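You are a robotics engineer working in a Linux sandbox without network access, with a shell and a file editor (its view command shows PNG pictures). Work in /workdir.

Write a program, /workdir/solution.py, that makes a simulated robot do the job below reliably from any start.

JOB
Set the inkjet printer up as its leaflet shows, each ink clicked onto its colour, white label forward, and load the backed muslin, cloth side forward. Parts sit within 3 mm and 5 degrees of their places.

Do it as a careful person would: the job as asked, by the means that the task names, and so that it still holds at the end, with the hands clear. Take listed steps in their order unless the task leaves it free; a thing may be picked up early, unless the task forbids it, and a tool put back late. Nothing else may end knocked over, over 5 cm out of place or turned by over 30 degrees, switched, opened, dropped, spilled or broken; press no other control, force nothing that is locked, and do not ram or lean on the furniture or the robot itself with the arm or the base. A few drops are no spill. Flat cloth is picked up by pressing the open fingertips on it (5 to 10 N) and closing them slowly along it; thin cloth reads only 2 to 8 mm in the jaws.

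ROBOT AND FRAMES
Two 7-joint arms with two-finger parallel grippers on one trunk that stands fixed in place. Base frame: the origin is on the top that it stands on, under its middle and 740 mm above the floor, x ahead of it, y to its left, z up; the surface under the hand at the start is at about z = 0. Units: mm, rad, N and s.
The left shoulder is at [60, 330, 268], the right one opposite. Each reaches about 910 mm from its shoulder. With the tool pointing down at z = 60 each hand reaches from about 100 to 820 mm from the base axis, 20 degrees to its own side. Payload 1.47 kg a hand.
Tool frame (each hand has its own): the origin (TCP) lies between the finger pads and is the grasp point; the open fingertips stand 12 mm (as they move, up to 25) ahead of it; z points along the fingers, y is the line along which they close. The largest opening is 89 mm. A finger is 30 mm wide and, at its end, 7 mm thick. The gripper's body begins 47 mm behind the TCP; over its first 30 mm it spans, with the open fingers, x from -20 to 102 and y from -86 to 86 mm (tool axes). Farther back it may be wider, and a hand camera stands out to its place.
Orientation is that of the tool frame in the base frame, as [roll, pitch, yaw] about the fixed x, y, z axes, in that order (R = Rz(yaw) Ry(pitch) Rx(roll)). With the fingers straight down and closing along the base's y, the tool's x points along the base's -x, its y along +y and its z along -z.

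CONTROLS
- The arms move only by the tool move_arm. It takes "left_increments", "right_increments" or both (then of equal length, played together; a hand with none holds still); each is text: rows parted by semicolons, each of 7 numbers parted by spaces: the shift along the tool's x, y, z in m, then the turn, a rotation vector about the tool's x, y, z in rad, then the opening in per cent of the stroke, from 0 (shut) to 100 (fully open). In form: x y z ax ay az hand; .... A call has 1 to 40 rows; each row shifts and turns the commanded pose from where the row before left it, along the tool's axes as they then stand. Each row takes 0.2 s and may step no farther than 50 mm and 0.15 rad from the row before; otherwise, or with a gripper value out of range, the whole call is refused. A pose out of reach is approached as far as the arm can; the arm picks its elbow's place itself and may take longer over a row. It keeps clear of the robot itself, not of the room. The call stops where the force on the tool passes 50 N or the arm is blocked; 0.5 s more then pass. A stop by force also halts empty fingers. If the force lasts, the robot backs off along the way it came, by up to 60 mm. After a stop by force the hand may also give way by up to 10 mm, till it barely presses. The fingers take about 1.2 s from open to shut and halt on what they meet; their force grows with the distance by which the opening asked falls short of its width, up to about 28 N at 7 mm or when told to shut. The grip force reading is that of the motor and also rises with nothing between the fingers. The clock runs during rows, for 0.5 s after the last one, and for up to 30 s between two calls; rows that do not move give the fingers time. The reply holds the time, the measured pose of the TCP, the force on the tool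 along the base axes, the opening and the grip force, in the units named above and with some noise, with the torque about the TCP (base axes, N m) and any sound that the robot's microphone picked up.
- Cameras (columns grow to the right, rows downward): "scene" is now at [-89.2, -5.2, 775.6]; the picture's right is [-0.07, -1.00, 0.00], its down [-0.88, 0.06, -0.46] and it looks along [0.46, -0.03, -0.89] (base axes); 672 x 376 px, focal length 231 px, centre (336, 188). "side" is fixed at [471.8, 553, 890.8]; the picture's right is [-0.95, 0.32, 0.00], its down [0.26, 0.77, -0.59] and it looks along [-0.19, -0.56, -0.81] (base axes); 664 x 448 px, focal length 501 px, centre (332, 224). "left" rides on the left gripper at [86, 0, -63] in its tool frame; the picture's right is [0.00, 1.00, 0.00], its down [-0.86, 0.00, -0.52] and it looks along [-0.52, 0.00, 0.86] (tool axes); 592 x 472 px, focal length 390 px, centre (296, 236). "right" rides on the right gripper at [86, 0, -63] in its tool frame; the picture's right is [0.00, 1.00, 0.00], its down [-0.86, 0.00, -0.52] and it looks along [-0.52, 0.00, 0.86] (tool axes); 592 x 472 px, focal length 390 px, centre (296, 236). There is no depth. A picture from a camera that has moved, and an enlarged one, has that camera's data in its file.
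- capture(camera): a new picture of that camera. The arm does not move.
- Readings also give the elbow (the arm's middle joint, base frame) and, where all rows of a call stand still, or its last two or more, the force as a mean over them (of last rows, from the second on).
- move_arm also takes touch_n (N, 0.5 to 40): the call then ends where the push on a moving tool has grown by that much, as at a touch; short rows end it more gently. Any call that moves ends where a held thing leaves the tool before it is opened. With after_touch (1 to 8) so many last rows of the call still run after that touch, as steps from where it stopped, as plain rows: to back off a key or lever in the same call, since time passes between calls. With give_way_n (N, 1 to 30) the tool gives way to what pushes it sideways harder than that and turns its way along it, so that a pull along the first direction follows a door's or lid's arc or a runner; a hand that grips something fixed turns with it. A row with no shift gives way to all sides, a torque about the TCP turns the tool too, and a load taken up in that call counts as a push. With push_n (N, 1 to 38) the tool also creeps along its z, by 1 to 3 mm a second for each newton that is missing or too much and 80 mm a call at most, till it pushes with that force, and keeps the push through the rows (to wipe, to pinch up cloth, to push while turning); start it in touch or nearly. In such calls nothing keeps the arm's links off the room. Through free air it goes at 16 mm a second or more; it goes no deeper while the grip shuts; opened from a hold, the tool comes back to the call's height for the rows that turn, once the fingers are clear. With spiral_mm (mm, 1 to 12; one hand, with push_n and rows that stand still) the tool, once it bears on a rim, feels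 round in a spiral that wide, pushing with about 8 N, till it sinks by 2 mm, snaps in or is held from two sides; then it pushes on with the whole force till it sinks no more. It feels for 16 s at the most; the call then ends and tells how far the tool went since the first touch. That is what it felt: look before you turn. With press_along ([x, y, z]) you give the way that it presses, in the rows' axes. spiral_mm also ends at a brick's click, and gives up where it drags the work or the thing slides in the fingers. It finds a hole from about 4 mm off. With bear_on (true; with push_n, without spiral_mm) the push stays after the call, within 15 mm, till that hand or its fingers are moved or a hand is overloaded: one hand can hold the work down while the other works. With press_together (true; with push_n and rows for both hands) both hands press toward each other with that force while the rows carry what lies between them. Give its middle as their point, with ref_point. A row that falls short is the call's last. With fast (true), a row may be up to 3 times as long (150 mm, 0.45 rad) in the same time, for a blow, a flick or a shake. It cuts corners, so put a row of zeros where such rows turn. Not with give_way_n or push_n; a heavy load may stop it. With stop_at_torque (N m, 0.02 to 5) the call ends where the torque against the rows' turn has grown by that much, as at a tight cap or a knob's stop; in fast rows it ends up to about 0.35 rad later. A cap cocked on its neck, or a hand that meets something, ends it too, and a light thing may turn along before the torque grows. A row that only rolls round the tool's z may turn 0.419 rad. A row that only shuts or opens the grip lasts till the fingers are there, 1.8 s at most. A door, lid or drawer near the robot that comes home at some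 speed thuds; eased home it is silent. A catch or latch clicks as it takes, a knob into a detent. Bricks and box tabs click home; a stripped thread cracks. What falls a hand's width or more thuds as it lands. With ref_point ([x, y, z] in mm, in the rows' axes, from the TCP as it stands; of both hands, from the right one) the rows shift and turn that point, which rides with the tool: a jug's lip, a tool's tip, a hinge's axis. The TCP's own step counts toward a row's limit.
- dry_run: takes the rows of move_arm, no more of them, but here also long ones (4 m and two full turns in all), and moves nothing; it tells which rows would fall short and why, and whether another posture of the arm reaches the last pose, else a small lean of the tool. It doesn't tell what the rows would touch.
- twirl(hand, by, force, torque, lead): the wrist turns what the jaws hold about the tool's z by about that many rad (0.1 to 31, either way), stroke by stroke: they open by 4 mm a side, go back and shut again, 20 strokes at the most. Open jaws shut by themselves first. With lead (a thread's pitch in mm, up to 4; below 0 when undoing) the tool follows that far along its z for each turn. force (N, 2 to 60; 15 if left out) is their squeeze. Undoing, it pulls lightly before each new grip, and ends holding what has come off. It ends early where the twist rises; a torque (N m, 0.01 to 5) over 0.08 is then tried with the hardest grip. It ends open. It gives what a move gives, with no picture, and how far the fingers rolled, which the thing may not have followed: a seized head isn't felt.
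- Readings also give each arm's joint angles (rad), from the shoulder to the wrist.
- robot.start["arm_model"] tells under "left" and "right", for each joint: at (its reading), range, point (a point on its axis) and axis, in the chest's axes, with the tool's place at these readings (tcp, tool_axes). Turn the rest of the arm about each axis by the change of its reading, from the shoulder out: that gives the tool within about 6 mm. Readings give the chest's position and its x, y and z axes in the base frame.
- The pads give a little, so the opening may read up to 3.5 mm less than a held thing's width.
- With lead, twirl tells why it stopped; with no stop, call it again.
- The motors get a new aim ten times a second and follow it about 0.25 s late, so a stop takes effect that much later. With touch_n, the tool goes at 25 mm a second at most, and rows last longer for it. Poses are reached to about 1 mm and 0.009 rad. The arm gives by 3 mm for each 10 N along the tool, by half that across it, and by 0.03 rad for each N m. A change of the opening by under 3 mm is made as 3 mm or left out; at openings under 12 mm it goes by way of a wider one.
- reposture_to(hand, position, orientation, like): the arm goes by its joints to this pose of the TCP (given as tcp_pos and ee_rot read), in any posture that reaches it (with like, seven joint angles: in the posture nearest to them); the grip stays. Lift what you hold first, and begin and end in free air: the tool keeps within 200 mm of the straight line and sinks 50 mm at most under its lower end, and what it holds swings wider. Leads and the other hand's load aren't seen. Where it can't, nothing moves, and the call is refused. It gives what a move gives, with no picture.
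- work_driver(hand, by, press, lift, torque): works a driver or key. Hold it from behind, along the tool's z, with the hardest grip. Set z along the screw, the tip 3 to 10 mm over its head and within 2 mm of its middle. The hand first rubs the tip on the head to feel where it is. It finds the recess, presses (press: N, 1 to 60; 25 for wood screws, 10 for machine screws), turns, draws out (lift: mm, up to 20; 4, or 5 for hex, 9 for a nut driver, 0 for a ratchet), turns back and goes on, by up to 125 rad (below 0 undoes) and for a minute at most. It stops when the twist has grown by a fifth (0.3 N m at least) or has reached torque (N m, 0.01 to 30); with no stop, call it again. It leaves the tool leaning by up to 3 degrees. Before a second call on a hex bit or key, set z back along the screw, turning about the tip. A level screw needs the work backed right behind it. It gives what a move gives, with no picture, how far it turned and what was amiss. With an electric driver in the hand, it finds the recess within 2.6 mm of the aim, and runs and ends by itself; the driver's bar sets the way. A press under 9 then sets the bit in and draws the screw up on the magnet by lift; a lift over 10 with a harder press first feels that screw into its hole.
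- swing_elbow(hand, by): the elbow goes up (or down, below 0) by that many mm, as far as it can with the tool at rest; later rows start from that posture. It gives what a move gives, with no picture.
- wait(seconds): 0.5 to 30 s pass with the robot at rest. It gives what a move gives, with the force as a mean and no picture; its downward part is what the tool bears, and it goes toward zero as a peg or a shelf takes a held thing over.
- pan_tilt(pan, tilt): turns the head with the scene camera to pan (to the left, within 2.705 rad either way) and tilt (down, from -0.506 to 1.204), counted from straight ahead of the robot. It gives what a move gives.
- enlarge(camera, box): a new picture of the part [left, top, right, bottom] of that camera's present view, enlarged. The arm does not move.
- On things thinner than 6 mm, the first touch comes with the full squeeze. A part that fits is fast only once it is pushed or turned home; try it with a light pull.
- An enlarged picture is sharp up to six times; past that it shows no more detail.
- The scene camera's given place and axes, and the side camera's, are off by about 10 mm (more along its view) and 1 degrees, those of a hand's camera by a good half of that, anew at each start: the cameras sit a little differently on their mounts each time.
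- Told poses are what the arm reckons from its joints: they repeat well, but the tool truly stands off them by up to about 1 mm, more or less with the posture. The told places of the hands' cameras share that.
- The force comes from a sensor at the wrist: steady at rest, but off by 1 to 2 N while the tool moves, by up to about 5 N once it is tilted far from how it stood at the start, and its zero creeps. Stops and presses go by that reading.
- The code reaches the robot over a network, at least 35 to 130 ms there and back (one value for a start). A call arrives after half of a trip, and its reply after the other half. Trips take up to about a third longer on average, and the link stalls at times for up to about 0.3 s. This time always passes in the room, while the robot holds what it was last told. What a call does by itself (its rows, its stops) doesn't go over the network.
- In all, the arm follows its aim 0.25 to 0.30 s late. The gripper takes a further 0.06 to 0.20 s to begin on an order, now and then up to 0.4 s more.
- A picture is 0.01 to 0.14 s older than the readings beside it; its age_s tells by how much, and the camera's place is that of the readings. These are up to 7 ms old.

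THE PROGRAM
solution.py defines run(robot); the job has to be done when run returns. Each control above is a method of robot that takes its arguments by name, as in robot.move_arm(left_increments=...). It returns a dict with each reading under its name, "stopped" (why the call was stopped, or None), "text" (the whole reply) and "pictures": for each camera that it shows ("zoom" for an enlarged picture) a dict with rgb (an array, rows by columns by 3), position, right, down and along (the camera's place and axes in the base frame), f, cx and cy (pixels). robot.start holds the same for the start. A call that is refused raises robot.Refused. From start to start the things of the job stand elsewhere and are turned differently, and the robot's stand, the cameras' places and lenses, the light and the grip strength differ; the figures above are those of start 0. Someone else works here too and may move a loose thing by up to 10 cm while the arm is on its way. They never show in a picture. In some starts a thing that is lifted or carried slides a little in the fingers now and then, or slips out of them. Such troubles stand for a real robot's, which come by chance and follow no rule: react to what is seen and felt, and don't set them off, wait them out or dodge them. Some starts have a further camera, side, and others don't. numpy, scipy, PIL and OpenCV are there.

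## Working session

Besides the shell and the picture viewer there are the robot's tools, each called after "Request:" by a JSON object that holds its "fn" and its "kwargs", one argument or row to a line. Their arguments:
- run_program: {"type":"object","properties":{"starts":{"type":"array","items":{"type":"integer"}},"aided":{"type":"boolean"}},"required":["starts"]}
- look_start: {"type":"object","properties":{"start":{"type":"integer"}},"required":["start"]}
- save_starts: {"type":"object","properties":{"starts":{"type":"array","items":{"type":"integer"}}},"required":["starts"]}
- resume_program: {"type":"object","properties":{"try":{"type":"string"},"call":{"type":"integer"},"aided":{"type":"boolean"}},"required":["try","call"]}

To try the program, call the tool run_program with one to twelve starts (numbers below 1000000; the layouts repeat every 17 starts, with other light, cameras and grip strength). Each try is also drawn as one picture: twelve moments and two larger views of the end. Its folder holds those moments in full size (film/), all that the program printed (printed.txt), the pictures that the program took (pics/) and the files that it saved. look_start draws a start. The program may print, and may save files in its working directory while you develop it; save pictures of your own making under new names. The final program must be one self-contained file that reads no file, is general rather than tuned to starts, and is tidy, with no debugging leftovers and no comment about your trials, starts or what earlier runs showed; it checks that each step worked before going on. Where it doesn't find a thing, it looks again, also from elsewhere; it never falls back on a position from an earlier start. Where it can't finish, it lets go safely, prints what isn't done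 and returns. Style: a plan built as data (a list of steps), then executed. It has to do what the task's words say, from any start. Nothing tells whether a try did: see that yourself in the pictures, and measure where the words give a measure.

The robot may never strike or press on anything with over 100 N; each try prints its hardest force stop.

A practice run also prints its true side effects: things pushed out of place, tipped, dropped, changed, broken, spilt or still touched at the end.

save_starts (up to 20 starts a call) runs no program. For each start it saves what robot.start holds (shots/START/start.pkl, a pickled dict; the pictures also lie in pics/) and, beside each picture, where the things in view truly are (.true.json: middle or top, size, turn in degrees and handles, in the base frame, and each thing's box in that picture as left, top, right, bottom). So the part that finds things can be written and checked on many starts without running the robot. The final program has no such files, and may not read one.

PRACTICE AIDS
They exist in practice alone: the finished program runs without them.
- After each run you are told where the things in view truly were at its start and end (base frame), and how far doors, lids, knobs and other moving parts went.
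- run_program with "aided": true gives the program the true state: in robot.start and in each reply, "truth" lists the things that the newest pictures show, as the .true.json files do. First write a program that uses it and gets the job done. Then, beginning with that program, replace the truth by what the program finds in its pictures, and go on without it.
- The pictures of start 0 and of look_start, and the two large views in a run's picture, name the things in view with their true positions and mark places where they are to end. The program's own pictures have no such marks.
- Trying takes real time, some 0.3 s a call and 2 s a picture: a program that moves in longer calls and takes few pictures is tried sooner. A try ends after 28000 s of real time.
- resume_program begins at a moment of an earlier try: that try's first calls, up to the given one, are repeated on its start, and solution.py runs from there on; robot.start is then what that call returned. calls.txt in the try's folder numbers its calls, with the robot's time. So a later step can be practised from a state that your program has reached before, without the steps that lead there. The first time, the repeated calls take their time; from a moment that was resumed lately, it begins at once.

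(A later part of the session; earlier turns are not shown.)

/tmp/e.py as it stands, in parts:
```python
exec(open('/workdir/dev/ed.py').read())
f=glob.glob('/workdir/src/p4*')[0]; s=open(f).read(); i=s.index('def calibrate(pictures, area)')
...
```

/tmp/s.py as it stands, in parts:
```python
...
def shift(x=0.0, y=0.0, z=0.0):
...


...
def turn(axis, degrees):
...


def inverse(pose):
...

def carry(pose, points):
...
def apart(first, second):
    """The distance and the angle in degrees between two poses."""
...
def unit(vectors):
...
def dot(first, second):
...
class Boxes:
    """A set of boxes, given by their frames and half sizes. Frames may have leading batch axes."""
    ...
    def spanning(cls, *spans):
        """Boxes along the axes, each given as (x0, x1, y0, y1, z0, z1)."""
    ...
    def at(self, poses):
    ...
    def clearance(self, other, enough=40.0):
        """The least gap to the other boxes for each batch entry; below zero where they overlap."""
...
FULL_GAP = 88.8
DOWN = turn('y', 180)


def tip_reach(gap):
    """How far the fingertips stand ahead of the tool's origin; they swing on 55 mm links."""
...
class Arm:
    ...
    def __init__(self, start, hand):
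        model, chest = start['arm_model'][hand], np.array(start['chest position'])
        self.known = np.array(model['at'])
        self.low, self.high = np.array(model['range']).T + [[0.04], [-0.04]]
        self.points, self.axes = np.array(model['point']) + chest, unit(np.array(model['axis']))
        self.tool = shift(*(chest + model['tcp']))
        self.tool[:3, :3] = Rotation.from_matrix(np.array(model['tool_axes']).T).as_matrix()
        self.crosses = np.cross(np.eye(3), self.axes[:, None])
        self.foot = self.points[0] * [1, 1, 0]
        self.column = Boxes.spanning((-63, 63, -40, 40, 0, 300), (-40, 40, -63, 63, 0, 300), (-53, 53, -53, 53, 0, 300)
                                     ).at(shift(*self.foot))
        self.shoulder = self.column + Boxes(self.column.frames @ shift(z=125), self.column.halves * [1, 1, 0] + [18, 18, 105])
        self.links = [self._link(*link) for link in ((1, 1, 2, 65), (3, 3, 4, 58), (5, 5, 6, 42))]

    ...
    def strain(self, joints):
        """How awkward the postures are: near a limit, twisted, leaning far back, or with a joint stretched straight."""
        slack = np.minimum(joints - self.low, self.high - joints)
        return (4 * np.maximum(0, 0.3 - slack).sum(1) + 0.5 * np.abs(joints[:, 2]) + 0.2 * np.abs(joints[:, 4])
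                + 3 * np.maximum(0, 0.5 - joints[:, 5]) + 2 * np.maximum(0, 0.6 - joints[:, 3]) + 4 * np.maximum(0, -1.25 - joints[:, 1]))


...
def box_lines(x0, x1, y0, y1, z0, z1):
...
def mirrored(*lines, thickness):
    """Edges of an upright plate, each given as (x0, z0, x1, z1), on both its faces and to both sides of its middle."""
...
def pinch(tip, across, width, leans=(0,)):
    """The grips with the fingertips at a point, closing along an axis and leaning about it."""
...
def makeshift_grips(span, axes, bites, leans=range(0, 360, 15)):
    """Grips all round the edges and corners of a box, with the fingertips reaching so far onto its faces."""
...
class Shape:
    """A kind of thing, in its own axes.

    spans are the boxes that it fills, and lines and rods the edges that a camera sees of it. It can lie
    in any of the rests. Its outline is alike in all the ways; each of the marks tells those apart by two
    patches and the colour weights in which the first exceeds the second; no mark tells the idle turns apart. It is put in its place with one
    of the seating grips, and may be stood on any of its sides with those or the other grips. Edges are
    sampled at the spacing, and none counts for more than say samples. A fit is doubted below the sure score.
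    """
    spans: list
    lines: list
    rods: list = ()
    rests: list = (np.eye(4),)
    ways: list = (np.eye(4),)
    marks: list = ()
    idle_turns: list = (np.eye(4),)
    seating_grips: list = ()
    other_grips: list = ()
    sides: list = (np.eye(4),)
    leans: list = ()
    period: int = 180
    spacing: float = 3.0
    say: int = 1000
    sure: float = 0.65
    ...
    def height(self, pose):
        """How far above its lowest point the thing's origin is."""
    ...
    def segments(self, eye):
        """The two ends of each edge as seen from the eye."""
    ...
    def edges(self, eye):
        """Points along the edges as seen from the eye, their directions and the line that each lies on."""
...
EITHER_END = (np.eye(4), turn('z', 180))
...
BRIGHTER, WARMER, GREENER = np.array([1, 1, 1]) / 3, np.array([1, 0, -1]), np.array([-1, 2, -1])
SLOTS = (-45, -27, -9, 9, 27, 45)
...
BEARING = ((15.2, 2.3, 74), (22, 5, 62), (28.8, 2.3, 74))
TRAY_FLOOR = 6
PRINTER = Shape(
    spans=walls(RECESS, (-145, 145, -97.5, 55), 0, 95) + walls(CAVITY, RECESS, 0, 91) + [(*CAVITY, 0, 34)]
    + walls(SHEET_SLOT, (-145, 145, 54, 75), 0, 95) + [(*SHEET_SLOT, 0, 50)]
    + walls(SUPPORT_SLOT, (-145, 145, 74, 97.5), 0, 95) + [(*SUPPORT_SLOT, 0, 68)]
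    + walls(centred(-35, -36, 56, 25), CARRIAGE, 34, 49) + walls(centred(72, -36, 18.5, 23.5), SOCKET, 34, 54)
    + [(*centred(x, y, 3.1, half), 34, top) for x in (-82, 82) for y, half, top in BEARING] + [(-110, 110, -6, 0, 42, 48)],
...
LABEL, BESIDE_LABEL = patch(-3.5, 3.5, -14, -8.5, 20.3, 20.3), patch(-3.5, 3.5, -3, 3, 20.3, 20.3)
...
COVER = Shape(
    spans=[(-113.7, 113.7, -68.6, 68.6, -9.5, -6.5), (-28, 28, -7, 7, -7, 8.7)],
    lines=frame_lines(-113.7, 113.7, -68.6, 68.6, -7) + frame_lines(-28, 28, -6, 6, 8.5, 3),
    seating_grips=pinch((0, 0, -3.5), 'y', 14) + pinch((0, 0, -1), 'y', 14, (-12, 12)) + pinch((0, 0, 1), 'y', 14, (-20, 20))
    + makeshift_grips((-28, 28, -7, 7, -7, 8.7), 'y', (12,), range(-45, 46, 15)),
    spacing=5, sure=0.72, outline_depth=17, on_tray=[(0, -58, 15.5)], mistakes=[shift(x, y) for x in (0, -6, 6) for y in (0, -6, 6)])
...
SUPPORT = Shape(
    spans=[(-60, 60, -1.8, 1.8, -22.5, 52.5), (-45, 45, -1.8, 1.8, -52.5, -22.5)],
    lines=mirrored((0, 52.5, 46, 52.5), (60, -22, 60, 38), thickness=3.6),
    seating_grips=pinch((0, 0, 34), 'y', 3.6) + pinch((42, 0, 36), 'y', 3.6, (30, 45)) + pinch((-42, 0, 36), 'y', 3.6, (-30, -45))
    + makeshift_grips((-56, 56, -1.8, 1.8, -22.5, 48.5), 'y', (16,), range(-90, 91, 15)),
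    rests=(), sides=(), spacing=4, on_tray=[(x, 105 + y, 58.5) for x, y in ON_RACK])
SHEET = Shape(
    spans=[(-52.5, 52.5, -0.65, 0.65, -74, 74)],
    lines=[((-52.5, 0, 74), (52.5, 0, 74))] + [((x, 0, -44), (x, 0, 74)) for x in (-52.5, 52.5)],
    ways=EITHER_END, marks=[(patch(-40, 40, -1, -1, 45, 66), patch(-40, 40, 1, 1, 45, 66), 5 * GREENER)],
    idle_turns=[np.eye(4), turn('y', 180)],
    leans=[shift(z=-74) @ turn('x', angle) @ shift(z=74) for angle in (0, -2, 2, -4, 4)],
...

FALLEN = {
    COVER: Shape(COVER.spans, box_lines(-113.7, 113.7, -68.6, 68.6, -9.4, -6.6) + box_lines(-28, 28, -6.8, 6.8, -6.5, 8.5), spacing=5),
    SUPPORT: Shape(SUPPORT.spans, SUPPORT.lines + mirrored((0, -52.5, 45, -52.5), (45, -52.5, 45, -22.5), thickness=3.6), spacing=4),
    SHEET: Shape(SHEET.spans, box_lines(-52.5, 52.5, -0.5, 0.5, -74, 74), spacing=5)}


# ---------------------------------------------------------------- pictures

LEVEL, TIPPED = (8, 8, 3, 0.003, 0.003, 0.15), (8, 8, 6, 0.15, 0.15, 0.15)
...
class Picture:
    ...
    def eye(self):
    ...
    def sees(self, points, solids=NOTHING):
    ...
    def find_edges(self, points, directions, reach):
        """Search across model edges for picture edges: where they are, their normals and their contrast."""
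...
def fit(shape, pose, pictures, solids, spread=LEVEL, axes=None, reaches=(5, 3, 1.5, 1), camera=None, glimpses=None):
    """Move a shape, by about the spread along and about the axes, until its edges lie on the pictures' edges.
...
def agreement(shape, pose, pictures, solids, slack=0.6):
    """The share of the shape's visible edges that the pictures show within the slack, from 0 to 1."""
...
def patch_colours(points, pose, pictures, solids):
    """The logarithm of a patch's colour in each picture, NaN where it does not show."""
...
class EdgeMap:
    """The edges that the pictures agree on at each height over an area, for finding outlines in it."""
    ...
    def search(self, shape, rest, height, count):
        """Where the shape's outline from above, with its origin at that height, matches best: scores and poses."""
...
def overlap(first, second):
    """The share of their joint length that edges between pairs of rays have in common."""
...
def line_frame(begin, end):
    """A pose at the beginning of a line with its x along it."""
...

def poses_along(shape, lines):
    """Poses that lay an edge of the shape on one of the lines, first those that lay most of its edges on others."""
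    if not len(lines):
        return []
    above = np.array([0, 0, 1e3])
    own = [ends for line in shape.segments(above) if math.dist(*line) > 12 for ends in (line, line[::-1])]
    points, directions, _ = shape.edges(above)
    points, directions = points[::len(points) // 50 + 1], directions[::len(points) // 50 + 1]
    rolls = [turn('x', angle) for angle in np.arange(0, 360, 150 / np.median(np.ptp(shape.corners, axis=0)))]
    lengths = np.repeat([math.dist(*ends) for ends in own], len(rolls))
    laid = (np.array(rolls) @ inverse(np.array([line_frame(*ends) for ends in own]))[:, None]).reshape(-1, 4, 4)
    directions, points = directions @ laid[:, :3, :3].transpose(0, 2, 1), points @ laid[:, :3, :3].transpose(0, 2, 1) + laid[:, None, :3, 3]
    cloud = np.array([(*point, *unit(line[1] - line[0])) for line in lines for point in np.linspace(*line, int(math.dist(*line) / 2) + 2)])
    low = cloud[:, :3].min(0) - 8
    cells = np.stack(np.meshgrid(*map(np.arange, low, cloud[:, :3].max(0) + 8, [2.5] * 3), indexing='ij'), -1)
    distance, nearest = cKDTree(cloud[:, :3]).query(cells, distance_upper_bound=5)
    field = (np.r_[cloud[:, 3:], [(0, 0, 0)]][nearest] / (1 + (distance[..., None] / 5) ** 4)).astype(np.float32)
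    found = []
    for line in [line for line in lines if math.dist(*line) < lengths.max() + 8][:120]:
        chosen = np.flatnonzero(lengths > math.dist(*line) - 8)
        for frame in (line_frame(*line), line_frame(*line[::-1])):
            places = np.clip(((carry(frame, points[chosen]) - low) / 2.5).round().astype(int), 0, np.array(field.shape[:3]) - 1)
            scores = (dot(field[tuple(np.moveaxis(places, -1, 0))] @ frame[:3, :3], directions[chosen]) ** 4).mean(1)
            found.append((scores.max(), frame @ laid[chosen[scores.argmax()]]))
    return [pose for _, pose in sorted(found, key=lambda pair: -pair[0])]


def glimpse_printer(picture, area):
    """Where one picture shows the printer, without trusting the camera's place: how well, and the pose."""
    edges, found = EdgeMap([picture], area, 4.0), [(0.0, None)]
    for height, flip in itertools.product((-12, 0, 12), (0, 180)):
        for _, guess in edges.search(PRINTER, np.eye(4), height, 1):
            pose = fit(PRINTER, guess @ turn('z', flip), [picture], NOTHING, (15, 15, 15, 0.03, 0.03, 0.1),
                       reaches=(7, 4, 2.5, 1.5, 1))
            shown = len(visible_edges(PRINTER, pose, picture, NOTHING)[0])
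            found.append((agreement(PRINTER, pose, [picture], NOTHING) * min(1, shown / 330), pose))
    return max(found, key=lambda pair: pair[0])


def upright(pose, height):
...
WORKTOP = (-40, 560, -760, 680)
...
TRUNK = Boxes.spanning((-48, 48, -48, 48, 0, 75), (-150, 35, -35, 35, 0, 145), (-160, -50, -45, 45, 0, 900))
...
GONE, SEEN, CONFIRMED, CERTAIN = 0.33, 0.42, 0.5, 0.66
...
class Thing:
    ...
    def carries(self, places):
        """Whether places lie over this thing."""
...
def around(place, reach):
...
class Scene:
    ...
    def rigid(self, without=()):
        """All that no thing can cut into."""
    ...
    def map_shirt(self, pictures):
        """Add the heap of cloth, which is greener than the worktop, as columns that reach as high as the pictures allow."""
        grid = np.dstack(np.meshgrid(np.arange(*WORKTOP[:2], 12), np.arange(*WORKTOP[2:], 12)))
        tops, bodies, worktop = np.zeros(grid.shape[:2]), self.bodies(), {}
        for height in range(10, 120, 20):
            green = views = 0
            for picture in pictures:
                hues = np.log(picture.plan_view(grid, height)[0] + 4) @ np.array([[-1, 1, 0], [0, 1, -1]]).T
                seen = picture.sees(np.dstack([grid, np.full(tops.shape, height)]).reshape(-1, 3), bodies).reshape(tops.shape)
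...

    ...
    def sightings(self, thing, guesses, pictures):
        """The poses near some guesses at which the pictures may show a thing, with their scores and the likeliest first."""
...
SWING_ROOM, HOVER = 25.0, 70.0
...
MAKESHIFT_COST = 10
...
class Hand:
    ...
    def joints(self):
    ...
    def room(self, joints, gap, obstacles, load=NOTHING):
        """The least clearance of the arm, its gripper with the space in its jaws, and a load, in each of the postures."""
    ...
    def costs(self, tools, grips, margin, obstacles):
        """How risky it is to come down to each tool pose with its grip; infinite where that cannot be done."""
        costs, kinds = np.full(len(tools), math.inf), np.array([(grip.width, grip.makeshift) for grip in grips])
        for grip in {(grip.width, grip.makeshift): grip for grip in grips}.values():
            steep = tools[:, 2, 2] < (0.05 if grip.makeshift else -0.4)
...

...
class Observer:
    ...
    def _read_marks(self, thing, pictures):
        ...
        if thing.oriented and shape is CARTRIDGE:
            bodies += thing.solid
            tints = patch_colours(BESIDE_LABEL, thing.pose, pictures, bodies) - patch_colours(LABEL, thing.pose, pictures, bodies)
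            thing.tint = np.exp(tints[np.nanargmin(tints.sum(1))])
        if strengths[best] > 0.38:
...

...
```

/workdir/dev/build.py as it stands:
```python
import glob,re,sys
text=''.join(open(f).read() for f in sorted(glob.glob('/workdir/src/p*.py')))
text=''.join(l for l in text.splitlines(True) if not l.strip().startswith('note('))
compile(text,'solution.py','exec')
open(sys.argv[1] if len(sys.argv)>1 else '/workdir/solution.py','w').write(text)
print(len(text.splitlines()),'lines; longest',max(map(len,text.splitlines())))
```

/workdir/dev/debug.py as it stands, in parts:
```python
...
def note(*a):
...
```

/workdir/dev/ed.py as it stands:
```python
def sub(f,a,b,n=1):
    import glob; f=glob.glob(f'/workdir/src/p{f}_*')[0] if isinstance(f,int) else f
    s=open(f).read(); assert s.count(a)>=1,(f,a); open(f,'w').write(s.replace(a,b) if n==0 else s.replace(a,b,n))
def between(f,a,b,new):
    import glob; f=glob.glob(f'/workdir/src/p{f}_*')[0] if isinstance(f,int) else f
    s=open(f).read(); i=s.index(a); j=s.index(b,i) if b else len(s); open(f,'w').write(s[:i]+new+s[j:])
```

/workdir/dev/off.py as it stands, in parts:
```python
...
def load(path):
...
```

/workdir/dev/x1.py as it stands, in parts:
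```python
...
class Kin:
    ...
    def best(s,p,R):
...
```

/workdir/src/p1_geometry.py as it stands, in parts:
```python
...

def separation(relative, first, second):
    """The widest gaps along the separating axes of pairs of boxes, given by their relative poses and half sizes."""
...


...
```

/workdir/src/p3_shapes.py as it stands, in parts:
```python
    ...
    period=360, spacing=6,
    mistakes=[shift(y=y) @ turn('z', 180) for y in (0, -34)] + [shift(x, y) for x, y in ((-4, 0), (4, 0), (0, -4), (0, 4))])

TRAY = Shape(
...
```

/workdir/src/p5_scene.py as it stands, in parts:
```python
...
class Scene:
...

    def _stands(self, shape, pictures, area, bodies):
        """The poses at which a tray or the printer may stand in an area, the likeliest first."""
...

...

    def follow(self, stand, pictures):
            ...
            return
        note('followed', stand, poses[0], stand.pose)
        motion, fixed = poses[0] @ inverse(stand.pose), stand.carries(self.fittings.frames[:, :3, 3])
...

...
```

```bash
cd /workdir && sed -i '1a import glob' /tmp/e.py && python3 /tmp/e.py && cat > /tmp/e2.py <<'E'
exec(open('/workdir/dev/ed.py').read())
between(5,'    def _stands(','        note(\'followed\'','''    @staticmethod
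    def _stood(shape, guess, pictures, bodies):
        """How well a tray or the printer fits the pictures near a guess, and its pose."""
        pose = fit(shape, guess, pictures, bodies, (8, 8, 0.1, 1e-4, 1e-4, 0.1), reaches=(3, 2, 1.5))
        return agreement(shape, pose, pictures, bodies, 1.0), upright(pose, 0)

    def _stands(self, shape, pictures, area, bodies, needed=SEEN):
        """The poses at which a tray or the printer may stand in an area, the likeliest first."""
        found = []
        for outline, guess in EdgeMap(pictures, area, 3.0, bodies).search(shape, np.eye(4), 0, 5):
            score, pose = self._stood(shape, guess, pictures, bodies)
            for _ in range(2):
                score, pose = best_of([(score, pose), *(self._stood(shape, pose @ mistake, pictures, bodies) for mistake in shape.mistakes)])
            if score > needed:
                found.append((score + 2 * outline, pose))
            note('stand', pose, score, outline)
        return [pose for _, pose in ranked(found)]

    def follow(self, stand, pictures):
        """Find a tray or the printer anew. If someone has moved it, so have they all that it carries."""
        riders = [thing for thing in self.things if thing.pose is not None and stand.carries(thing.pose[:3, 3])]
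        bodies = self.rigid([stand, *riders]) + self.shirt
        stays = agreement(stand.shape, stand.pose, pictures, bodies, 1.0)
        note('stays', stand, stand.pose, stays)
        if stays > CERTAIN:
            return
        poses = self._stands(stand.shape, pictures, around(stand.pose[:3, 3], 300), bodies, max(SEEN, stays + 0.1))
        poses = [pose @ end for pose in poses for end in EITHER_END[:360 // stand.shape.period]
                 if apart(pose @ end, stand.pose)[0] < 130 and apart(pose @ end, stand.pose)[1] < 40]
        if not poses or apart(poses[0], stand.pose)[0] < (3 if stand is self.printer else 10):
            return
''')
sub(3,"mistakes=[shift(y=y) @ turn('z', 180) for y in (0, -34)] + [shift(x, y) for x, y in ((-4, 0), (4, 0), (0, -4), (0, 4))])",
"mistakes=[shift(y=y) @ turn('z', 180) for y in (0, -34)]\n    + [shift(s * x, s * y) for s in (-1, 1) for x, y in ((4, 0), (0, 4), (31, 0), (0, 34))])")
sub(1,'def separation(','''def ranked(candidates):
    """Tuples that begin with a score, the best first."""
    return sorted(candidates, key=lambda candidate: -candidate[0])


def best_of(candidates):
    return ranked(candidates)[0]


def separation(''')
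E
python3 /tmp/e2.py; grep -n "pair\[0\]\|sighting\[0\]\|result\[0\]" src/*.py | cut -c1-200
export OMP_NUM_THREADS=1 OPENBLAS_NUM_THREADS=1; (python3 /tmp/t.py 72 76 68 69 > /tmp/a.txt 2>&1 & python3 /tmp/t.py 78 74 75 79 > /tmp/b.txt 2>&1; wait); cat /tmp/a.txt /tmp/b.txt
```

```text
src/p4_vision.py:281:    lines = np.reshape([line for support, line in sorted(found, key=lambda pair: -pair[0]) if support > 1.3], (-1, 2, 3))
src/p4_vision.py:319:    return [pose for _, pose in sorted(found, key=lambda pair: -pair[0])]
src/p4_vision.py:331:    return max(found, key=lambda pair: pair[0])
src/p4_vision.py:341:    sightings = sorted(((*glimpse_printer(picture, area), picture) for picture in pictures), key=lambda sighting: -sighting[0])
src/p4_vision.py:351:    _, pose, camera.offset = max(results, key=lambda result: result[0], default=(0, None, before))
src/p5_scene.py:197:        return max(fits, key=lambda pair: pair[0])
src/p5_scene.py:223:        return [(score, pose) for score, pose in sorted(fits, key=lambda pair: -pair[0]) if score > SEEN]
src/p6_hand.py:195:        pairs = sorted(pairs, key=lambda pair: (sum(min(pair[0][3], pair[1][3]) < least for least in (SWING_ROOM, 10)),
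src/p6_hand.py:196:                                                pair[0][0] + pair[1][0]))
src/p7_looking.py:55:            pose = max((glimpse_printer(picture, WORKTOP) for picture in own), key=lambda pair: pair[0])[1]
src/p7_looking.py:196:            doubtful += [pair for pair in sightings if pair[0] <= CERTAIN]
src/p7_looking.py:197:            if confirmed([pair for pair in sightings if pair[0] > CERTAIN]):
src/p7_looking.py:199:        return confirmed(sorted(doubtful, key=lambda pair: -pair[0]))
src/p8_job.py:265:        score, pose = max(fits, key=lambda pair: pair[0])
72 r [0.8 -0.5 0.2|-0.07 -0.10 0.00] -0.21 0.93 11s [0.8 -0.5 0.2|-0.07 -0.10 0.00] -0.21 0.93 13s
72 l [4.3 0.2 0.3|0.02 -0.79 1.19] -0.11 0.92 12s [4.3 0.2 0.3|0.02 -0.79 1.19] -0.11 0.92 8s
76 r [0.0 -0.3 -0.0|-0.05 -0.02 -0.03] -0.06 0.91 10s [-0.0 -0.3 -0.0|-0.04 -0.01 -0.06] -0.03 0.91 12s
76 l [-0.5 -0.4 0.1|-0.05 0.07 0.00] 0.01 0.92 9s [-0.5 -0.4 0.1|-0.05 0.07 0.00] 0.01 0.92 7s
68 r [-0.3 -0.2 0.3|-0.04 0.03 0.01] -0.05 0.93 12s [-0.3 -0.2 0.3|-0.04 0.03 0.01] -0.05 0.93 14s
68 l [0.5 -0.4 0.1|-0.05 -0.06 -0.01] -0.00 0.87 12s [0.5 -0.4 0.1|-0.05 -0.06 -0.01] -0.00 0.87 14s
69 r [0.5 -0.2 0.3|-0.03 -0.08 0.01] -0.01 0.85 9s [0.5 -0.2 0.3|-0.03 -0.08 0.01] -0.01 0.85 10s
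69 l [0.2 -0.1 -0.1|-0.01 -0.04 -0.01] 0.01 0.91 13s [0.2 -0.1 -0.1|-0.01 -0.04 -0.01] 0.01 0.91 12s
78 r [0.0 0.1 -0.1|0.02 -0.00 0.02] 0.03 0.88 11s [0.0 0.1 -0.1|0.02 -0.00 0.02] 0.03 0.88 10s
78 l [0.3 0.1 -0.1|0.01 -0.06 0.02] -0.03 0.90 11s [0.3 0.1 -0.1|0.01 -0.06 0.02] -0.03 0.90 10s
74 r [0.0 -0.3 -0.0|-0.04 -0.00 0.00] -0.10 0.89 16s [0.0 -0.3 -0.0|-0.04 -0.00 0.00] -0.10 0.89 13s
74 l [-0.4 0.2 -0.0|0.03 0.06 -0.04] 0.07 0.92 6s [-0.4 0.2 -0.0|0.03 0.06 -0.04] 0.07 0.92 5s
75 r [-0.4 0.2 -0.0|0.05 0.04 -0.00] 0.00 0.88 8s [-0.4 0.2 -0.0|0.05 0.04 -0.00] 0.01 0.88 9s
75 l [-0.1 0.2 0.1|0.03 -0.00 0.03] -0.04 0.88 15s [-0.1 0.2 0.1|0.03 -0.00 0.03] -0.04 0.88 13s
79 r [1.0 0.4 0.4|0.06 -0.15 -0.05] -0.06 0.83 9s [1.0 0.4 0.4|0.06 -0.15 -0.04] -0.06 0.83 12s
79 l [-0.5 -0.3 0.2|-0.03 0.07 -0.01] 0.01 0.79 11s [-0.5 -0.3 0.2|-0.03 0.07 -0.01] 0.01 0.79 12s
```

```bash
cd /workdir && cat > /tmp/e.py <<'E'
exec(open('/workdir/dev/ed.py').read())
sub(5,'''        if stays > CERTAIN:
            return
''','')
sub(4,"sorted(found, key=lambda pair: -pair[0])","ranked(found)",0)
sub(4,"max(found, key=lambda pair: pair[0])","best_of(found)")
sub(4,"sorted(((*glimpse_printer(picture, area), picture) for picture in pictures), key=lambda sighting: -sighting[0])","ranked((*glimpse_printer(picture, area), picture) for picture in pictures)")
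sub(4,"max(results, key=lambda result: result[0], default=(0, None, before))","best_of(results)")
sub(4,"camera, before, results = pictures[0].camera, pictures[0].camera.offset, []","camera, before = pictures[0].camera, pictures[0].camera.offset")
sub(4,"    best = sightings[0][1]\n","    best, results = sightings[0][1], [(0, None, before)]\n")
sub(5,"max(fits, key=lambda pair: pair[0])","best_of(fits)")
sub(5,"sorted(fits, key=lambda pair: -pair[0])","ranked(fits)")
sub(7,"max((glimpse_printer(picture, WORKTOP) for picture in own), key=lambda pair: pair[0])[1]","best_of(glimpse_printer(picture, WORKTOP) for picture in own)[1]")
sub(7,"sorted(doubtful, key=lambda pair: -pair[0])","ranked(doubtful)")
sub(8,"max(fits, key=lambda pair: pair[0])","best_of(fits)")
E
python3 /tmp/e.py; which black autopep8 yapf flake8 pycodestyle pyflakes ruff; python3 --version; for f in src/p*; do awk -v f=${f:5:1} 'length>120 && $0 !~ /^ *note\(/ {print f":"FNR": "$0}' $f; done | wc -l;  for f in src/p[1-4]*; do awk -v f=${f:5:1} 'length>120 && $0 !~ /^ *note\(/ {print f":"FNR": "$0}' $f; done
```

```text
Python 3.13.15
59
1:123:         gaps, other_low, other_high = np.full(len(frames), enough, float), other_places - other_reach, other_places + other_reach
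2:26:     knuckles = [(-10, 10, s * half, s * (half + out), tip - 55, tip - back) for s in (-1, 1) for out, back in ((17, 40), (28, 46))]
2:46:         self.shoulder = self.column + Boxes(self.column.frames @ shift(z=125), self.column.halves * [1, 1, 0] + [18, 18, 105])
2:136:                 + 3 * np.maximum(0, 0.5 - joints[:, 5]) + 2 * np.maximum(0, 0.6 - joints[:, 3]) + 4 * np.maximum(0, -1.25 - joints[:, 1]))
3:88:     patches and the colour weights in which the first exceeds the second; no mark tells the idle turns apart. It is put in its place with one
3:121:         return [grip for grip in grips if not grip.makeshift or palm_boxes(grip.width).at(grip.pose).clearance(self.solid) > 3]
3:162:     + [(*centred(x, y, 3.1, half), 34, top) for x in (-82, 82) for y, half, top in BEARING] + [(-110, 110, -6, 0, 42, 48)],
3:186:         replace(grip, pose=turn('x', roll) @ grip.pose, makeshift=True) for roll in (0, -20, 20) for x in range(-60, 61, 20)
3:209:     marks=[(patch(x - 3, x + 3, -14, 0, -5.5, -5.5), patch(-x - 3, -x + 3, -14, 0, -5.5, -5.5), WARMER) for x in SLOTS[3:]],
3:211:     other_grips=box_grips((55.5, 24.5, 10.5), 'yz') + makeshift_grips((-55.5, 55.5, -24.5, 24.5, -11, 10.5), 'yz', (10, 16)),
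3:231:     seating_grips=pinch((0, 0, -3.5), 'y', 14) + pinch((0, 0, -1), 'y', 14, (-12, 12)) + pinch((0, 0, 1), 'y', 14, (-20, 20))
3:233:     spacing=5, sure=0.72, outline_depth=17, on_tray=[(0, -58, 15.5)], mistakes=[shift(x, y) for x in (0, -6, 6) for y in (0, -6, 6)])
3:239:     seating_grips=pinch((0, 0, 34), 'y', 3.6) + pinch((42, 0, 36), 'y', 3.6, (30, 45)) + pinch((-42, 0, 36), 'y', 3.6, (-30, -45))
3:253:     COVER: Shape(COVER.spans, box_lines(-113.7, 113.7, -68.6, 68.6, -9.4, -6.6) + box_lines(-28, 28, -6.8, 6.8, -6.5, 8.5), spacing=5),
3:254:     SUPPORT: Shape(SUPPORT.spans, SUPPORT.lines + mirrored((0, -52.5, 45, -52.5), (45, -52.5, 45, -22.5), thickness=3.6), spacing=4),
4:77:         offset = steps[2:-2][best[1]] + np.clip((before - after) / np.minimum(before - 2 * here + after, -1e-6), -1, 1) / 4
4:94:     return (points, shares, *picture.find_edges(carry(pose, points), directions @ pose[:3, :3].T, max(reach * scale, 1.5)))
4:203:                         total[k] += valid * np.maximum(((yy - xx) * math.cos(angle) - 2 * xy * math.sin(angle)) / power, 0) ** 2
4:229:                     maps[levels[k]][int(bins[k]) % self.BINS, cells[k, 1]:, cells[k, 0]:][:rows, :columns] for k in members))
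4:234:         return [(best[r, c] / len(points), shift(*self.grid[r, c], height) @ turn('z', best_yaw[r, c]) @ rest) for r, c in peaks]
4:242:         found = detector.detect(np.clip(channel - (channel.min() + channel.max()) / 2 + 128, 0, 255).astype(np.uint8))[0]
4:244:     rays = np.dstack([(np.array(ends) - picture.middle) / picture.focal, np.ones((len(ends), 2))]) @ picture.frame[:3, :3].T
4:258:     """The straight edges over an area that several pictures agree on and that stand clear of all that is known, best first."""
4:278:                 np.maximum.at(share, first + line, overlap(seen[first + line], other_rays[other]) / (1 + (miss / 0.004) ** 4))
4:306:     directions, points = directions @ laid[:, :3, :3].transpose(0, 2, 1), points @ laid[:, :3, :3].transpose(0, 2, 1) + laid[:, None, :3, 3]
4:307:     cloud = np.array([(*point, *unit(line[1] - line[0])) for line in lines for point in np.linspace(*line, int(math.dist(*line) / 2) + 2)])
4:316:             places = np.clip(((carry(frame, points[chosen]) - low) / 2.5).round().astype(int), 0, np.array(field.shape[:3]) - 1)
4:339:     """Find how a camera sits on its tool from its pictures of the printer, of which two may mislead; give the printer's pose."""which: no black in (/usr/local/sbin:/usr/local/bin:/usr/sbin:/usr/bin:/sbin:/bin)
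which: no autopep8 in (/usr/local/sbin:/usr/local/bin:/usr/sbin:/usr/bin:/sbin:/bin)
which: no yapf in (/usr/local/sbin:/usr/local/bin:/usr/sbin:/usr/bin:/sbin:/bin)
which: no flake8 in (/usr/local/sbin:/usr/local/bin:/usr/sbin:/usr/bin:/sbin:/bin)
which: no pycodestyle in (/usr/local/sbin:/usr/local/bin:/usr/sbin:/usr/bin:/sbin:/bin)
which: no pyflakes in (/usr/local/sbin:/usr/local/bin:/usr/sbin:/usr/bin:/sbin:/bin)
which: no ruff in (/usr/local/sbin:/usr/local/bin:/usr/sbin:/usr/bin:/sbin:/bin)
```

```bash
cd /workdir && for f in src/p[5-8]*; do awk -v f=${f:5:1} 'length>120 && $0 !~ /^ *note\(/ {print f":"FNR": "$0}' $f; done
```

```text
5:85:         """All that a hand has to keep clear of, with the space over the left tray while a tall thing of it is missing."""
5:116:                 score, pose = best_of([(score, pose), *(self._stood(shape, pose @ mistake, pictures, bodies) for mistake in shape.mistakes)])
5:156:         """Add the heap of cloth, which is greener than the worktop, as columns that reach as high as the pictures allow."""
5:163:                 seen = picture.sees(np.dstack([grid, np.full(tops.shape, height)]).reshape(-1, 3), bodies).reshape(tops.shape)
5:169:                 _, heaps, sizes, _ = cv2.connectedComponentsWithStats(cv2.morphologyEx(filled, cv2.MORPH_OPEN, np.ones((4, 4))))
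5:193:             pose = fit(shape, levelled(guess) @ lean, pictures, bodies, (4, 3, 0.5, 0.05, 0.01, 0.02), guess, (4, 2, 1.5, 1))
5:214:             poses = np.reshape([pose for _, pose in edges.search(shape, rest, shape.height(rest) + TRAY_FLOOR - 1, 60)], (-1, 4, 4))
5:219:         """The poses near some guesses at which the pictures may show a thing, with their scores and the likeliest first."""
6:55:         """The least clearance of the arm, its gripper with the space in its jaws, and a load, in each of the postures."""
6:192:         """The lowest way between two postures that leaves the wanted room, as the rungs above them that a swing can join."""
6:204:         """The legs of a clear way to a posture, by high postures if need be: each a route and the posture that it ends in."""
6:207:         for wanted, detour in itertools.product((SWING_ROOM, 10), ([], [ahead], [here], [there], [here, there], [here, ahead])):
6:249:             squeeze = np.maximum(0, 22 - gripper.at(poses).clearance(self.arm.column + self.other.arm.shoulder + TRUNK).min(0))
6:255:             cost = self.arm.strain(low) + self.arm.strain(high) + 0.5 * (7 - room[1:].min(0)) + 3 * (1 + poses[0, :, 2, 2])
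7:75:         printer.pose = upright(fit(PRINTER, printer.pose, own, self.scene.bodies([printer]), (3, 3, 1e-3, 1e-4, 1e-4, 0.02),
7:166:             tints = patch_colours(BESIDE_LABEL, thing.pose, pictures, bodies) - patch_colours(LABEL, thing.pose, pictures, bodies)
7:174:         """Inspect the poses at which pictures of a place seem to show a lost thing, the plain ones first; tell whether it was found."""
7:220:         places = sorted((place for place in places if math.dist(place[:2], home[:2]) > 110), key=lambda place: math.dist(place, home))
8:36:     Step(8, 'muslin sheet', SHEET, (0, 64, 124), depth=45, ends=SHEET.idle_turns, drop=1.0, play=(2, 1.5), second_eye=True,
8:152:                 for place in self.scene.free_places(thing, hand.arm.foot, shunned) for side in sides for yaw in range(0, 360, 30)]
8:171:             spare = [k for k in np.argsort(picks) if makeshift[k] and picks[k] < picks[~makeshift].min() + MAKESHIFT_COST]
8:188:         grips = [Grip(inverse(thing.pose) @ top @ turn('z', yaw) @ turn('y', 180 + lean) @ shift(15 * np.sign(lean), 0, -tip_reach(0)), 0)
8:202:             hand, grips, goals, self._costs(hand, thing, [thing.pose], grips) + self._costs(hand, thing, goals, grips) + ahead[:, None])]
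8:206:         """Hover over a thing, see that it is still there, and come down to the grip, feeling for anything in the way."""
8:288:                 pose = fit(HEAD, thing.pose, [picture], bodies, (0.3, 0.3, 1e-3, 1e-5, 1e-5, 0.0015), reaches=(1.1, 1.5, 1))
8:296:         picture = hand.other.look(pose[:3, 3] - [0, 0, 30], 330, (40, 55, 70), lambda eye: 2 * abs(unit(eye - pose[:3, 3]) @ broad)
8:408:             move = thing.solid.clearance(other.solid, 80) < 60 and self.vetted(self.plan_regrasp, other, thing.solid.grown(50))
8:429:         space = Boxes(step.shape.solid.frames @ shift(z=20), step.shape.solid.halves + [0, 0, 20]).at(self.seats(step)[0])
8:430:         intruders = [other for other in self.loose if other is not thing and other.pose is not None and other.solid.clearance(space) < 1]
8:432:         move = (thing.oriented or not thing.shape.sides) and not intruders and self.vetted(self.plan_seating, thing, step)
8:436:                 self.insert(move.hand, step, step.ends[np.argmin([apart(seat, move.goal)[1] for seat in self.seats(step)])])
```

```bash
cd /workdir && rm -rf /tmp/src_038 && cp -r src /tmp/src_038 && cat > /tmp/e.py <<'E'
exec(open('/workdir/dev/ed.py').read())
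sub(1,"        gaps, other_low, other_high = np.full(len(frames), enough, float), other_places - other_reach, other_places + other_reach\n",
"        other_low, other_high = other_places - other_reach, other_places + other_reach\n        gaps = np.full(len(frames), enough, float)\n")
sub(2,"tip - 55, tip - back) for s in (-1, 1) for out","tip - 55, tip - back)\n                for s in (-1, 1) for out")
sub(2,"""        self.column = Boxes.spanning((-63, 63, -40, 40, 0, 300), (-40, 40, -63, 63, 0, 300), (-53, 53, -53, 53, 0, 300)
                                     ).at(shift(*self.foot))
        self.shoulder = self.column + Boxes(self.column.frames @ shift(z=125), self.column.halves * [1, 1, 0] + [18, 18, 105])
""","""        self.column = COLUMN.at(shift(*self.foot))
        self.shoulder = self.column + SHOULDER.at(shift(*self.foot))
""")
sub(2,"DOWN = turn('y', 180)\n","""DOWN = turn('y', 180)
COLUMN = Boxes.spanning(*[(-x, x, -y, y, 0, 300) for x, y in ((63, 40), (40, 63), (53, 53))])
SHOULDER = Boxes.spanning(*[(-x, x, -y, y, 170, 380) for x, y in ((81, 58), (58, 81), (71, 71))])
""")
between(2,"        return (4 * np.maximum(0, 0.3 - slack)",None,"""        shortfalls = np.maximum(0, [-1.25, 0.6, 0.5] - joints[:, 1:6:2])
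        return (4 * np.maximum(0, 0.3 - slack).sum(1) + 0.5 * np.abs(joints[:, 2]) + 0.2 * np.abs(joints[:, 4])
                + shortfalls @ [4, 2, 3])
""")
between(3,'    """A kind of thing, in its own axes.','    spans: list','''    """A kind of thing, in its own axes.

    spans, lines, rods: the boxes that it fills, and the straight edges and round parts that a camera sees.
    rests, sides: how it is found lying, and how it may be stood down between two grips.
    ways: the turns that leave its outline alike.
    marks: what tells the ways apart: two patches, and colour weights in which the first exceeds the second.
    idle_turns: the turns that make no difference to the job.
    seating_grips, other_grips: those that can put it in its seat, and those that can only move it about.
    leans, mistakes: changes of a fitted pose that are worth a try.
    period: after how many degrees its outline from above repeats; outline_depth: how deep that outline goes.
    spacing, say: how far apart its edges are sampled, and for how many samples one edge counts at most.
    sure: the score below which a fit is doubted.
    on_tray: where its holder on a tray would keep it.
    """
''')
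sub(3,"return [grip for grip in grips if not grip.makeshift or palm_boxes","return [grip for grip in grips\n                if not grip.makeshift or palm_boxes")
sub(3,"for y, half, top in BEARING] + [(-110","for y, half, top in BEARING]\n    + [(-110")
sub(3,"""        replace(grip, pose=turn('x', roll) @ grip.pose, makeshift=True) for roll in (0, -20, 20) for x in range(-60, 61, 20)
        for lean in range(-45, 46, 15) for grip in pinch((x, 0, -5.5 + 0.1 * abs(lean)), 'y', 17.6, [lean])],""",
"""        replace(grip, pose=turn('x', roll) @ grip.pose, makeshift=True)
        for roll, x, lean in itertools.product((0, -20, 20), range(-60, 61, 20), range(-45, 46, 15))
        for grip in pinch((x, 0, -5.5 + 0.1 * abs(lean)), 'y', 17.6, [lean])],""")
sub(3,"-5.5, -5.5), WARMER) for x in SLOTS[3:]],","-5.5, -5.5), WARMER)\n           for x in SLOTS[3:]],")
sub(3,"'yz') + makeshift_grips((-55.5","'yz')\n    + makeshift_grips((-55.5")
sub(3,"(-12, 12)) + pinch((0, 0, 1), 'y', 14, (-20, 20))\n    + makeshift","(-12, 12))\n    + pinch((0, 0, 1), 'y', 14, (-20, 20))\n    + makeshift")
sub(3,"on_tray=[(0, -58, 15.5)], mistakes","on_tray=[(0, -58, 15.5)],\n    mistakes")
sub(3,"seating_grips=pinch((0, 0, 34), 'y', 3.6) + pinch((42","seating_grips=pinch((0, 0, 34), 'y', 3.6)\n    + pinch((42")
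between(3,"FALLEN = {",None,'''FALLEN = {
    COVER: Shape(COVER.spans, spacing=5,
                 lines=box_lines(-113.7, 113.7, -68.6, 68.6, -9.4, -6.6) + box_lines(-28, 28, -6.8, 6.8, -6.5, 8.5)),
    SUPPORT: Shape(SUPPORT.spans, spacing=4,
                   lines=SUPPORT.lines + mirrored((0, -52.5, 45, -52.5), (45, -52.5, 45, -22.5), thickness=3.6)),
    SHEET: Shape(SHEET.spans, spacing=5, lines=box_lines(-52.5, 52.5, -0.5, 0.5, -74, 74))}
''')
sub(4,"        offset = steps[2:-2][best[1]] + np.clip((before - after) / np.minimum(before - 2 * here + after, -1e-6), -1, 1) / 4\n",
"        between = np.clip((before - after) / np.minimum(before - 2 * here + after, -1e-6), -1, 1)\n        offset = steps[2:-2][best[1]] + between / 4\n")
sub(4,"    return (points, shares, *picture.find_edges(carry(pose, points), directions @ pose[:3, :3].T, max(reach * scale, 1.5)))",
"    found = picture.find_edges(carry(pose, points), directions @ pose[:3, :3].T, max(reach * scale, 1.5))\n    return (points, shares, *found)")
sub(4,"                        total[k] += valid * np.maximum(((yy - xx) * math.cos(angle) - 2 * xy * math.sin(angle)) / power, 0) ** 2\n",
"                        along = ((yy - xx) * math.cos(angle) - 2 * xy * math.sin(angle)) / power\n                        total[k] += valid * np.maximum(along, 0) ** 2\n")
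sub(4,"[:rows, :columns] for k in members))","[:rows, :columns]\n                    for k in members))")
sub(4,"best_yaw[r, c]) @ rest) for r, c in peaks]","best_yaw[r, c]) @ rest)\n                for r, c in peaks]")
sub(4,"        found = detector.detect(np.clip(channel - (channel.min() + channel.max()) / 2 + 128, 0, 255).astype(np.uint8))[0]\n",
"        channel += 128 - (channel.min() + channel.max()) / 2\n        found = detector.detect(np.clip(channel, 0, 255).astype(np.uint8))[0]\n")
sub(4,"    rays = np.dstack([(np.array(ends) - picture.middle) / picture.focal, np.ones((len(ends), 2))]) @ picture.frame[:3, :3].T\n",
"    slopes = (np.array(ends) - picture.middle) / picture.focal\n    rays = np.dstack([slopes, np.ones((len(ends), 2))]) @ picture.frame[:3, :3].T\n")
sub(4,"The straight edges over an area that several pictures agree on and that stand clear of all that is known, best first.","The straight edges over an area that several pictures agree on and that nothing known explains, best first.")
sub(4,"                np.maximum.at(share, first + line, overlap(seen[first + line], other_rays[other]) / (1 + (miss / 0.004) ** 4))\n",
"                common = overlap(seen[first + line], other_rays[other])\n                np.maximum.at(share, first + line, common / (1 + (miss / 0.004) ** 4))\n")
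between(4,"def poses_along(","def glimpse_printer",'''def direction_field(lines, cell):
    """A grid of the directions of some lines, fading with the distance from them, and the grid's lowest corner."""
    cloud = np.array([(*point, *unit(line[1] - line[0]))
                      for line in lines for point in np.linspace(*line, int(math.dist(*line) / 2) + 2)])
    low, high = cloud[:, :3].min(0) - 8, cloud[:, :3].max(0) + 8
    cells = np.stack(np.meshgrid(*map(np.arange, low, high, [cell] * 3), indexing='ij'), -1)
    distance, nearest = cKDTree(cloud[:, :3]).query(cells, distance_upper_bound=5)
    directions = np.r_[cloud[:, 3:], [(0, 0, 0)]][nearest]
    return (directions / (1 + (distance[..., None] / 5) ** 4)).astype(np.float32), low


def poses_along(shape, lines, cell=2.5):
    """Poses that lay an edge of the shape on one of the lines, first those that lay most of its edges on others."""
    if not len(lines):
        return []
    above = np.array([0, 0, 1e3])
    own = [ends for line in shape.segments(above) if math.dist(*line) > 12 for ends in (line, line[::-1])]
    rolls = [turn('x', angle) for angle in np.arange(0, 360, 150 / np.median(np.ptp(shape.corners, axis=0)))]
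    lengths = np.repeat([math.dist(*ends) for ends in own], len(rolls))
    laid = (np.array(rolls) @ inverse(np.array([line_frame(*ends) for ends in own]))[:, None]).reshape(-1, 4, 4)
    points, directions, _ = shape.edges(above)
    stride, spins = len(points) // 50 + 1, laid[:, :3, :3].transpose(0, 2, 1)
    points, directions = points[::stride] @ spins + laid[:, None, :3, 3], directions[::stride] @ spins
    (grid, low), found = direction_field(lines, cell), []
    for line in [line for line in lines if math.dist(*line) < lengths.max() + 8][:120]:
        chosen = np.flatnonzero(lengths > math.dist(*line) - 8)
        for frame in (line_frame(*line), line_frame(*line[::-1])):
            cells = ((carry(frame, points[chosen]) - low) / cell).round().astype(int)
            cells = np.moveaxis(np.clip(cells, 0, np.array(grid.shape[:3]) - 1), -1, 0)
            scores = (dot(grid[tuple(cells)] @ frame[:3, :3], directions[chosen]) ** 4).mean(1)
            found.append((scores.max(), frame @ laid[chosen[scores.argmax()]]))
    return [pose for _, pose in ranked(found)]


''')
sub(4,"Find how a camera sits on its tool from its pictures of the printer, of which two may mislead; give the printer's pose.","Find how a camera sits on its tool from pictures of the printer, some misleading; give the printer's pose.")
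sub(4,"STANDING, LEVEL, TIPPED = (30, 30, 1e-3, 1e-4, 1e-4, 0.1), (8, 8, 3, 0.003, 0.003, 0.15), (8, 8, 6, 0.15, 0.15, 0.15)",
"STANDING = (30, 30, 1e-3, 1e-4, 1e-4, 0.1)\nLEVEL = (8, 8, 3, 0.003, 0.003, 0.15)\nTIPPED = (8, 8, 6, 0.15, 0.15, 0.15)")
sub(5,"All that a hand has to keep clear of, with the space over the left tray while a tall thing of it is missing.","All that a hand has to keep clear of, with the space over the left tray while a tall thing is missing.")
sub(5,"                score, pose = best_of([(score, pose), *(self._stood(shape, pose @ mistake, pictures, bodies) for mistake in shape.mistakes)])\n",
"                rivals = [self._stood(shape, pose @ mistake, pictures, bodies) for mistake in shape.mistakes]\n                score, pose = best_of([(score, pose), *rivals])\n")
sub(5,"Add the heap of cloth, which is greener than the worktop, as columns that reach as high as the pictures allow.","Add the heap of cloth, which is greener than the worktop, as columns as high as the pictures allow.")
sub(5,"            green = views = 0\n","            green = views = 0\n            points = np.dstack([grid, np.full(tops.shape, height)]).reshape(-1, 3)\n")
sub(5,"picture.sees(np.dstack([grid, np.full(tops.shape, height)]).reshape(-1, 3), bodies)","picture.sees(points, bodies)")
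sub(5,"                _, heaps, sizes, _ = cv2.connectedComponentsWithStats(cv2.morphologyEx(filled, cv2.MORPH_OPEN, np.ones((4, 4))))\n",
"                filled = cv2.morphologyEx(filled, cv2.MORPH_OPEN, np.ones((4, 4)))\n                _, heaps, sizes, _ = cv2.connectedComponentsWithStats(filled)\n")
sub(5,"(4, 3, 0.5, 0.05, 0.01, 0.02), guess, (4, 2, 1.5, 1))","(4, 3, 0.5, 0.05, 0.01, 0.02),\n                       axes=guess, reaches=(4, 2, 1.5, 1))")
sub(5,"            poses = np.reshape([pose for _, pose in edges.search(shape, rest, shape.height(rest) + TRAY_FLOOR - 1, 60)], (-1, 4, 4))\n",
"            outlines = edges.search(shape, rest, shape.height(rest) + TRAY_FLOOR - 1, 60)\n            poses = np.reshape([pose for _, pose in outlines], (-1, 4, 4))\n")
sub(5,"The poses near some guesses at which the pictures may show a thing, with their scores and the likeliest first.","The scores and poses near some guesses at which the pictures may show a thing, the likeliest first.")
sub(6,"The least clearance of the arm, its gripper with the space in its jaws, and a load, in each of the postures.","The least clearance in each posture of the arm, its gripper with the space in its jaws, and a load.")
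sub(6,"The lowest way between two postures that leaves the wanted room, as the rungs above them that a swing can join.","The lowest way between two postures with the wanted room: the rungs above them that a swing can join.")
sub(6,"The legs of a clear way to a posture, by high postures if need be: each a route and the posture that it ends in.","The legs of a clear way to a posture, by high postures if need be: each a route and its last posture.")
sub(6,"        for wanted, detour in itertools.product((SWING_ROOM, 10), ([], [ahead], [here], [there], [here, there], [here, ahead])):\n",
"        detours = [], [ahead], [here], [there], [here, there], [here, ahead]\n        for wanted, detour in itertools.product((SWING_ROOM, 10), detours):\n")
sub(6,"            squeeze = np.maximum(0, 22 - gripper.at(poses).clearance(self.arm.column + self.other.arm.shoulder + TRUNK).min(0))\n",
"            squeeze = np.maximum(0, 22 - gripper.at(poses).clearance(robot_body).min(0))\n")
sub(6,"        for grip in {(grip.width, grip.makeshift): grip","        robot_body = self.arm.column + self.other.arm.shoulder + TRUNK\n        for grip in {(grip.width, grip.makeshift): grip")
sub(6,"""            cost = self.arm.strain(low) + self.arm.strain(high) + 0.5 * (7 - room[1:].min(0)) + 3 * (1 + poses[0, :, 2, 2])
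            costs[chosen[usable]] = (cost + 0.4 * squeeze + MAKESHIFT_COST * grip.makeshift)[usable]
""","""            cost = self.arm.strain(low) + self.arm.strain(high) + 0.5 * (7 - room[1:].min(0)) + 0.4 * squeeze
            cost += 3 * (1 + poses[0, :, 2, 2]) + MAKESHIFT_COST * grip.makeshift
            costs[chosen[usable]] = cost[usable]
""")
sub(7,"""        printer.pose = upright(fit(PRINTER, printer.pose, own, self.scene.bodies([printer]), (3, 3, 1e-3, 1e-4, 1e-4, 0.02),
                                   reaches=(3, 2, 1.5, 1), camera=hand.camera), 0)
""","""        pose = fit(PRINTER, printer.pose, own, self.scene.bodies([printer]), (3, 3, 1e-3, 1e-4, 1e-4, 0.02),
                   reaches=(3, 2, 1.5, 1), camera=hand.camera)
        printer.pose = upright(pose, 0)
""")
sub(7,"""            bodies += thing.solid
            tints = patch_colours(BESIDE_LABEL, thing.pose, pictures, bodies) - patch_colours(LABEL, thing.pose, pictures, bodies)
""","""            ink, white = (patch_colours(points, thing.pose, pictures, bodies + thing.solid)
                          for points in (BESIDE_LABEL, LABEL))
            tints = ink - white
""")
sub(7,"Inspect the poses at which pictures of a place seem to show a lost thing, the plain ones first; tell whether it was found.","Inspect what looks like a lost thing in pictures of a place, the plainest first; tell if it was found.")
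sub(7,"        places = sorted((place for place in places if math.dist(place[:2], home[:2]) > 110), key=lambda place: math.dist(place, home))\n",
"        places = [place for place in places if math.dist(place[:2], home[:2]) > 110]\n        places.sort(key=lambda place: math.dist(place, home))\n")
E
python3 /tmp/e.py && python3 dev/build.py /tmp/s.py && python3 dev/lint.py /tmp/s.py; grep -n "note(" src/p8* | cut -c1-60 | wc -l
```

```text
2222 lines; longest 138
undefined []
unused ['_', '__add__', '__init__', '__post_init__', 'run']
attrs? []
12
```

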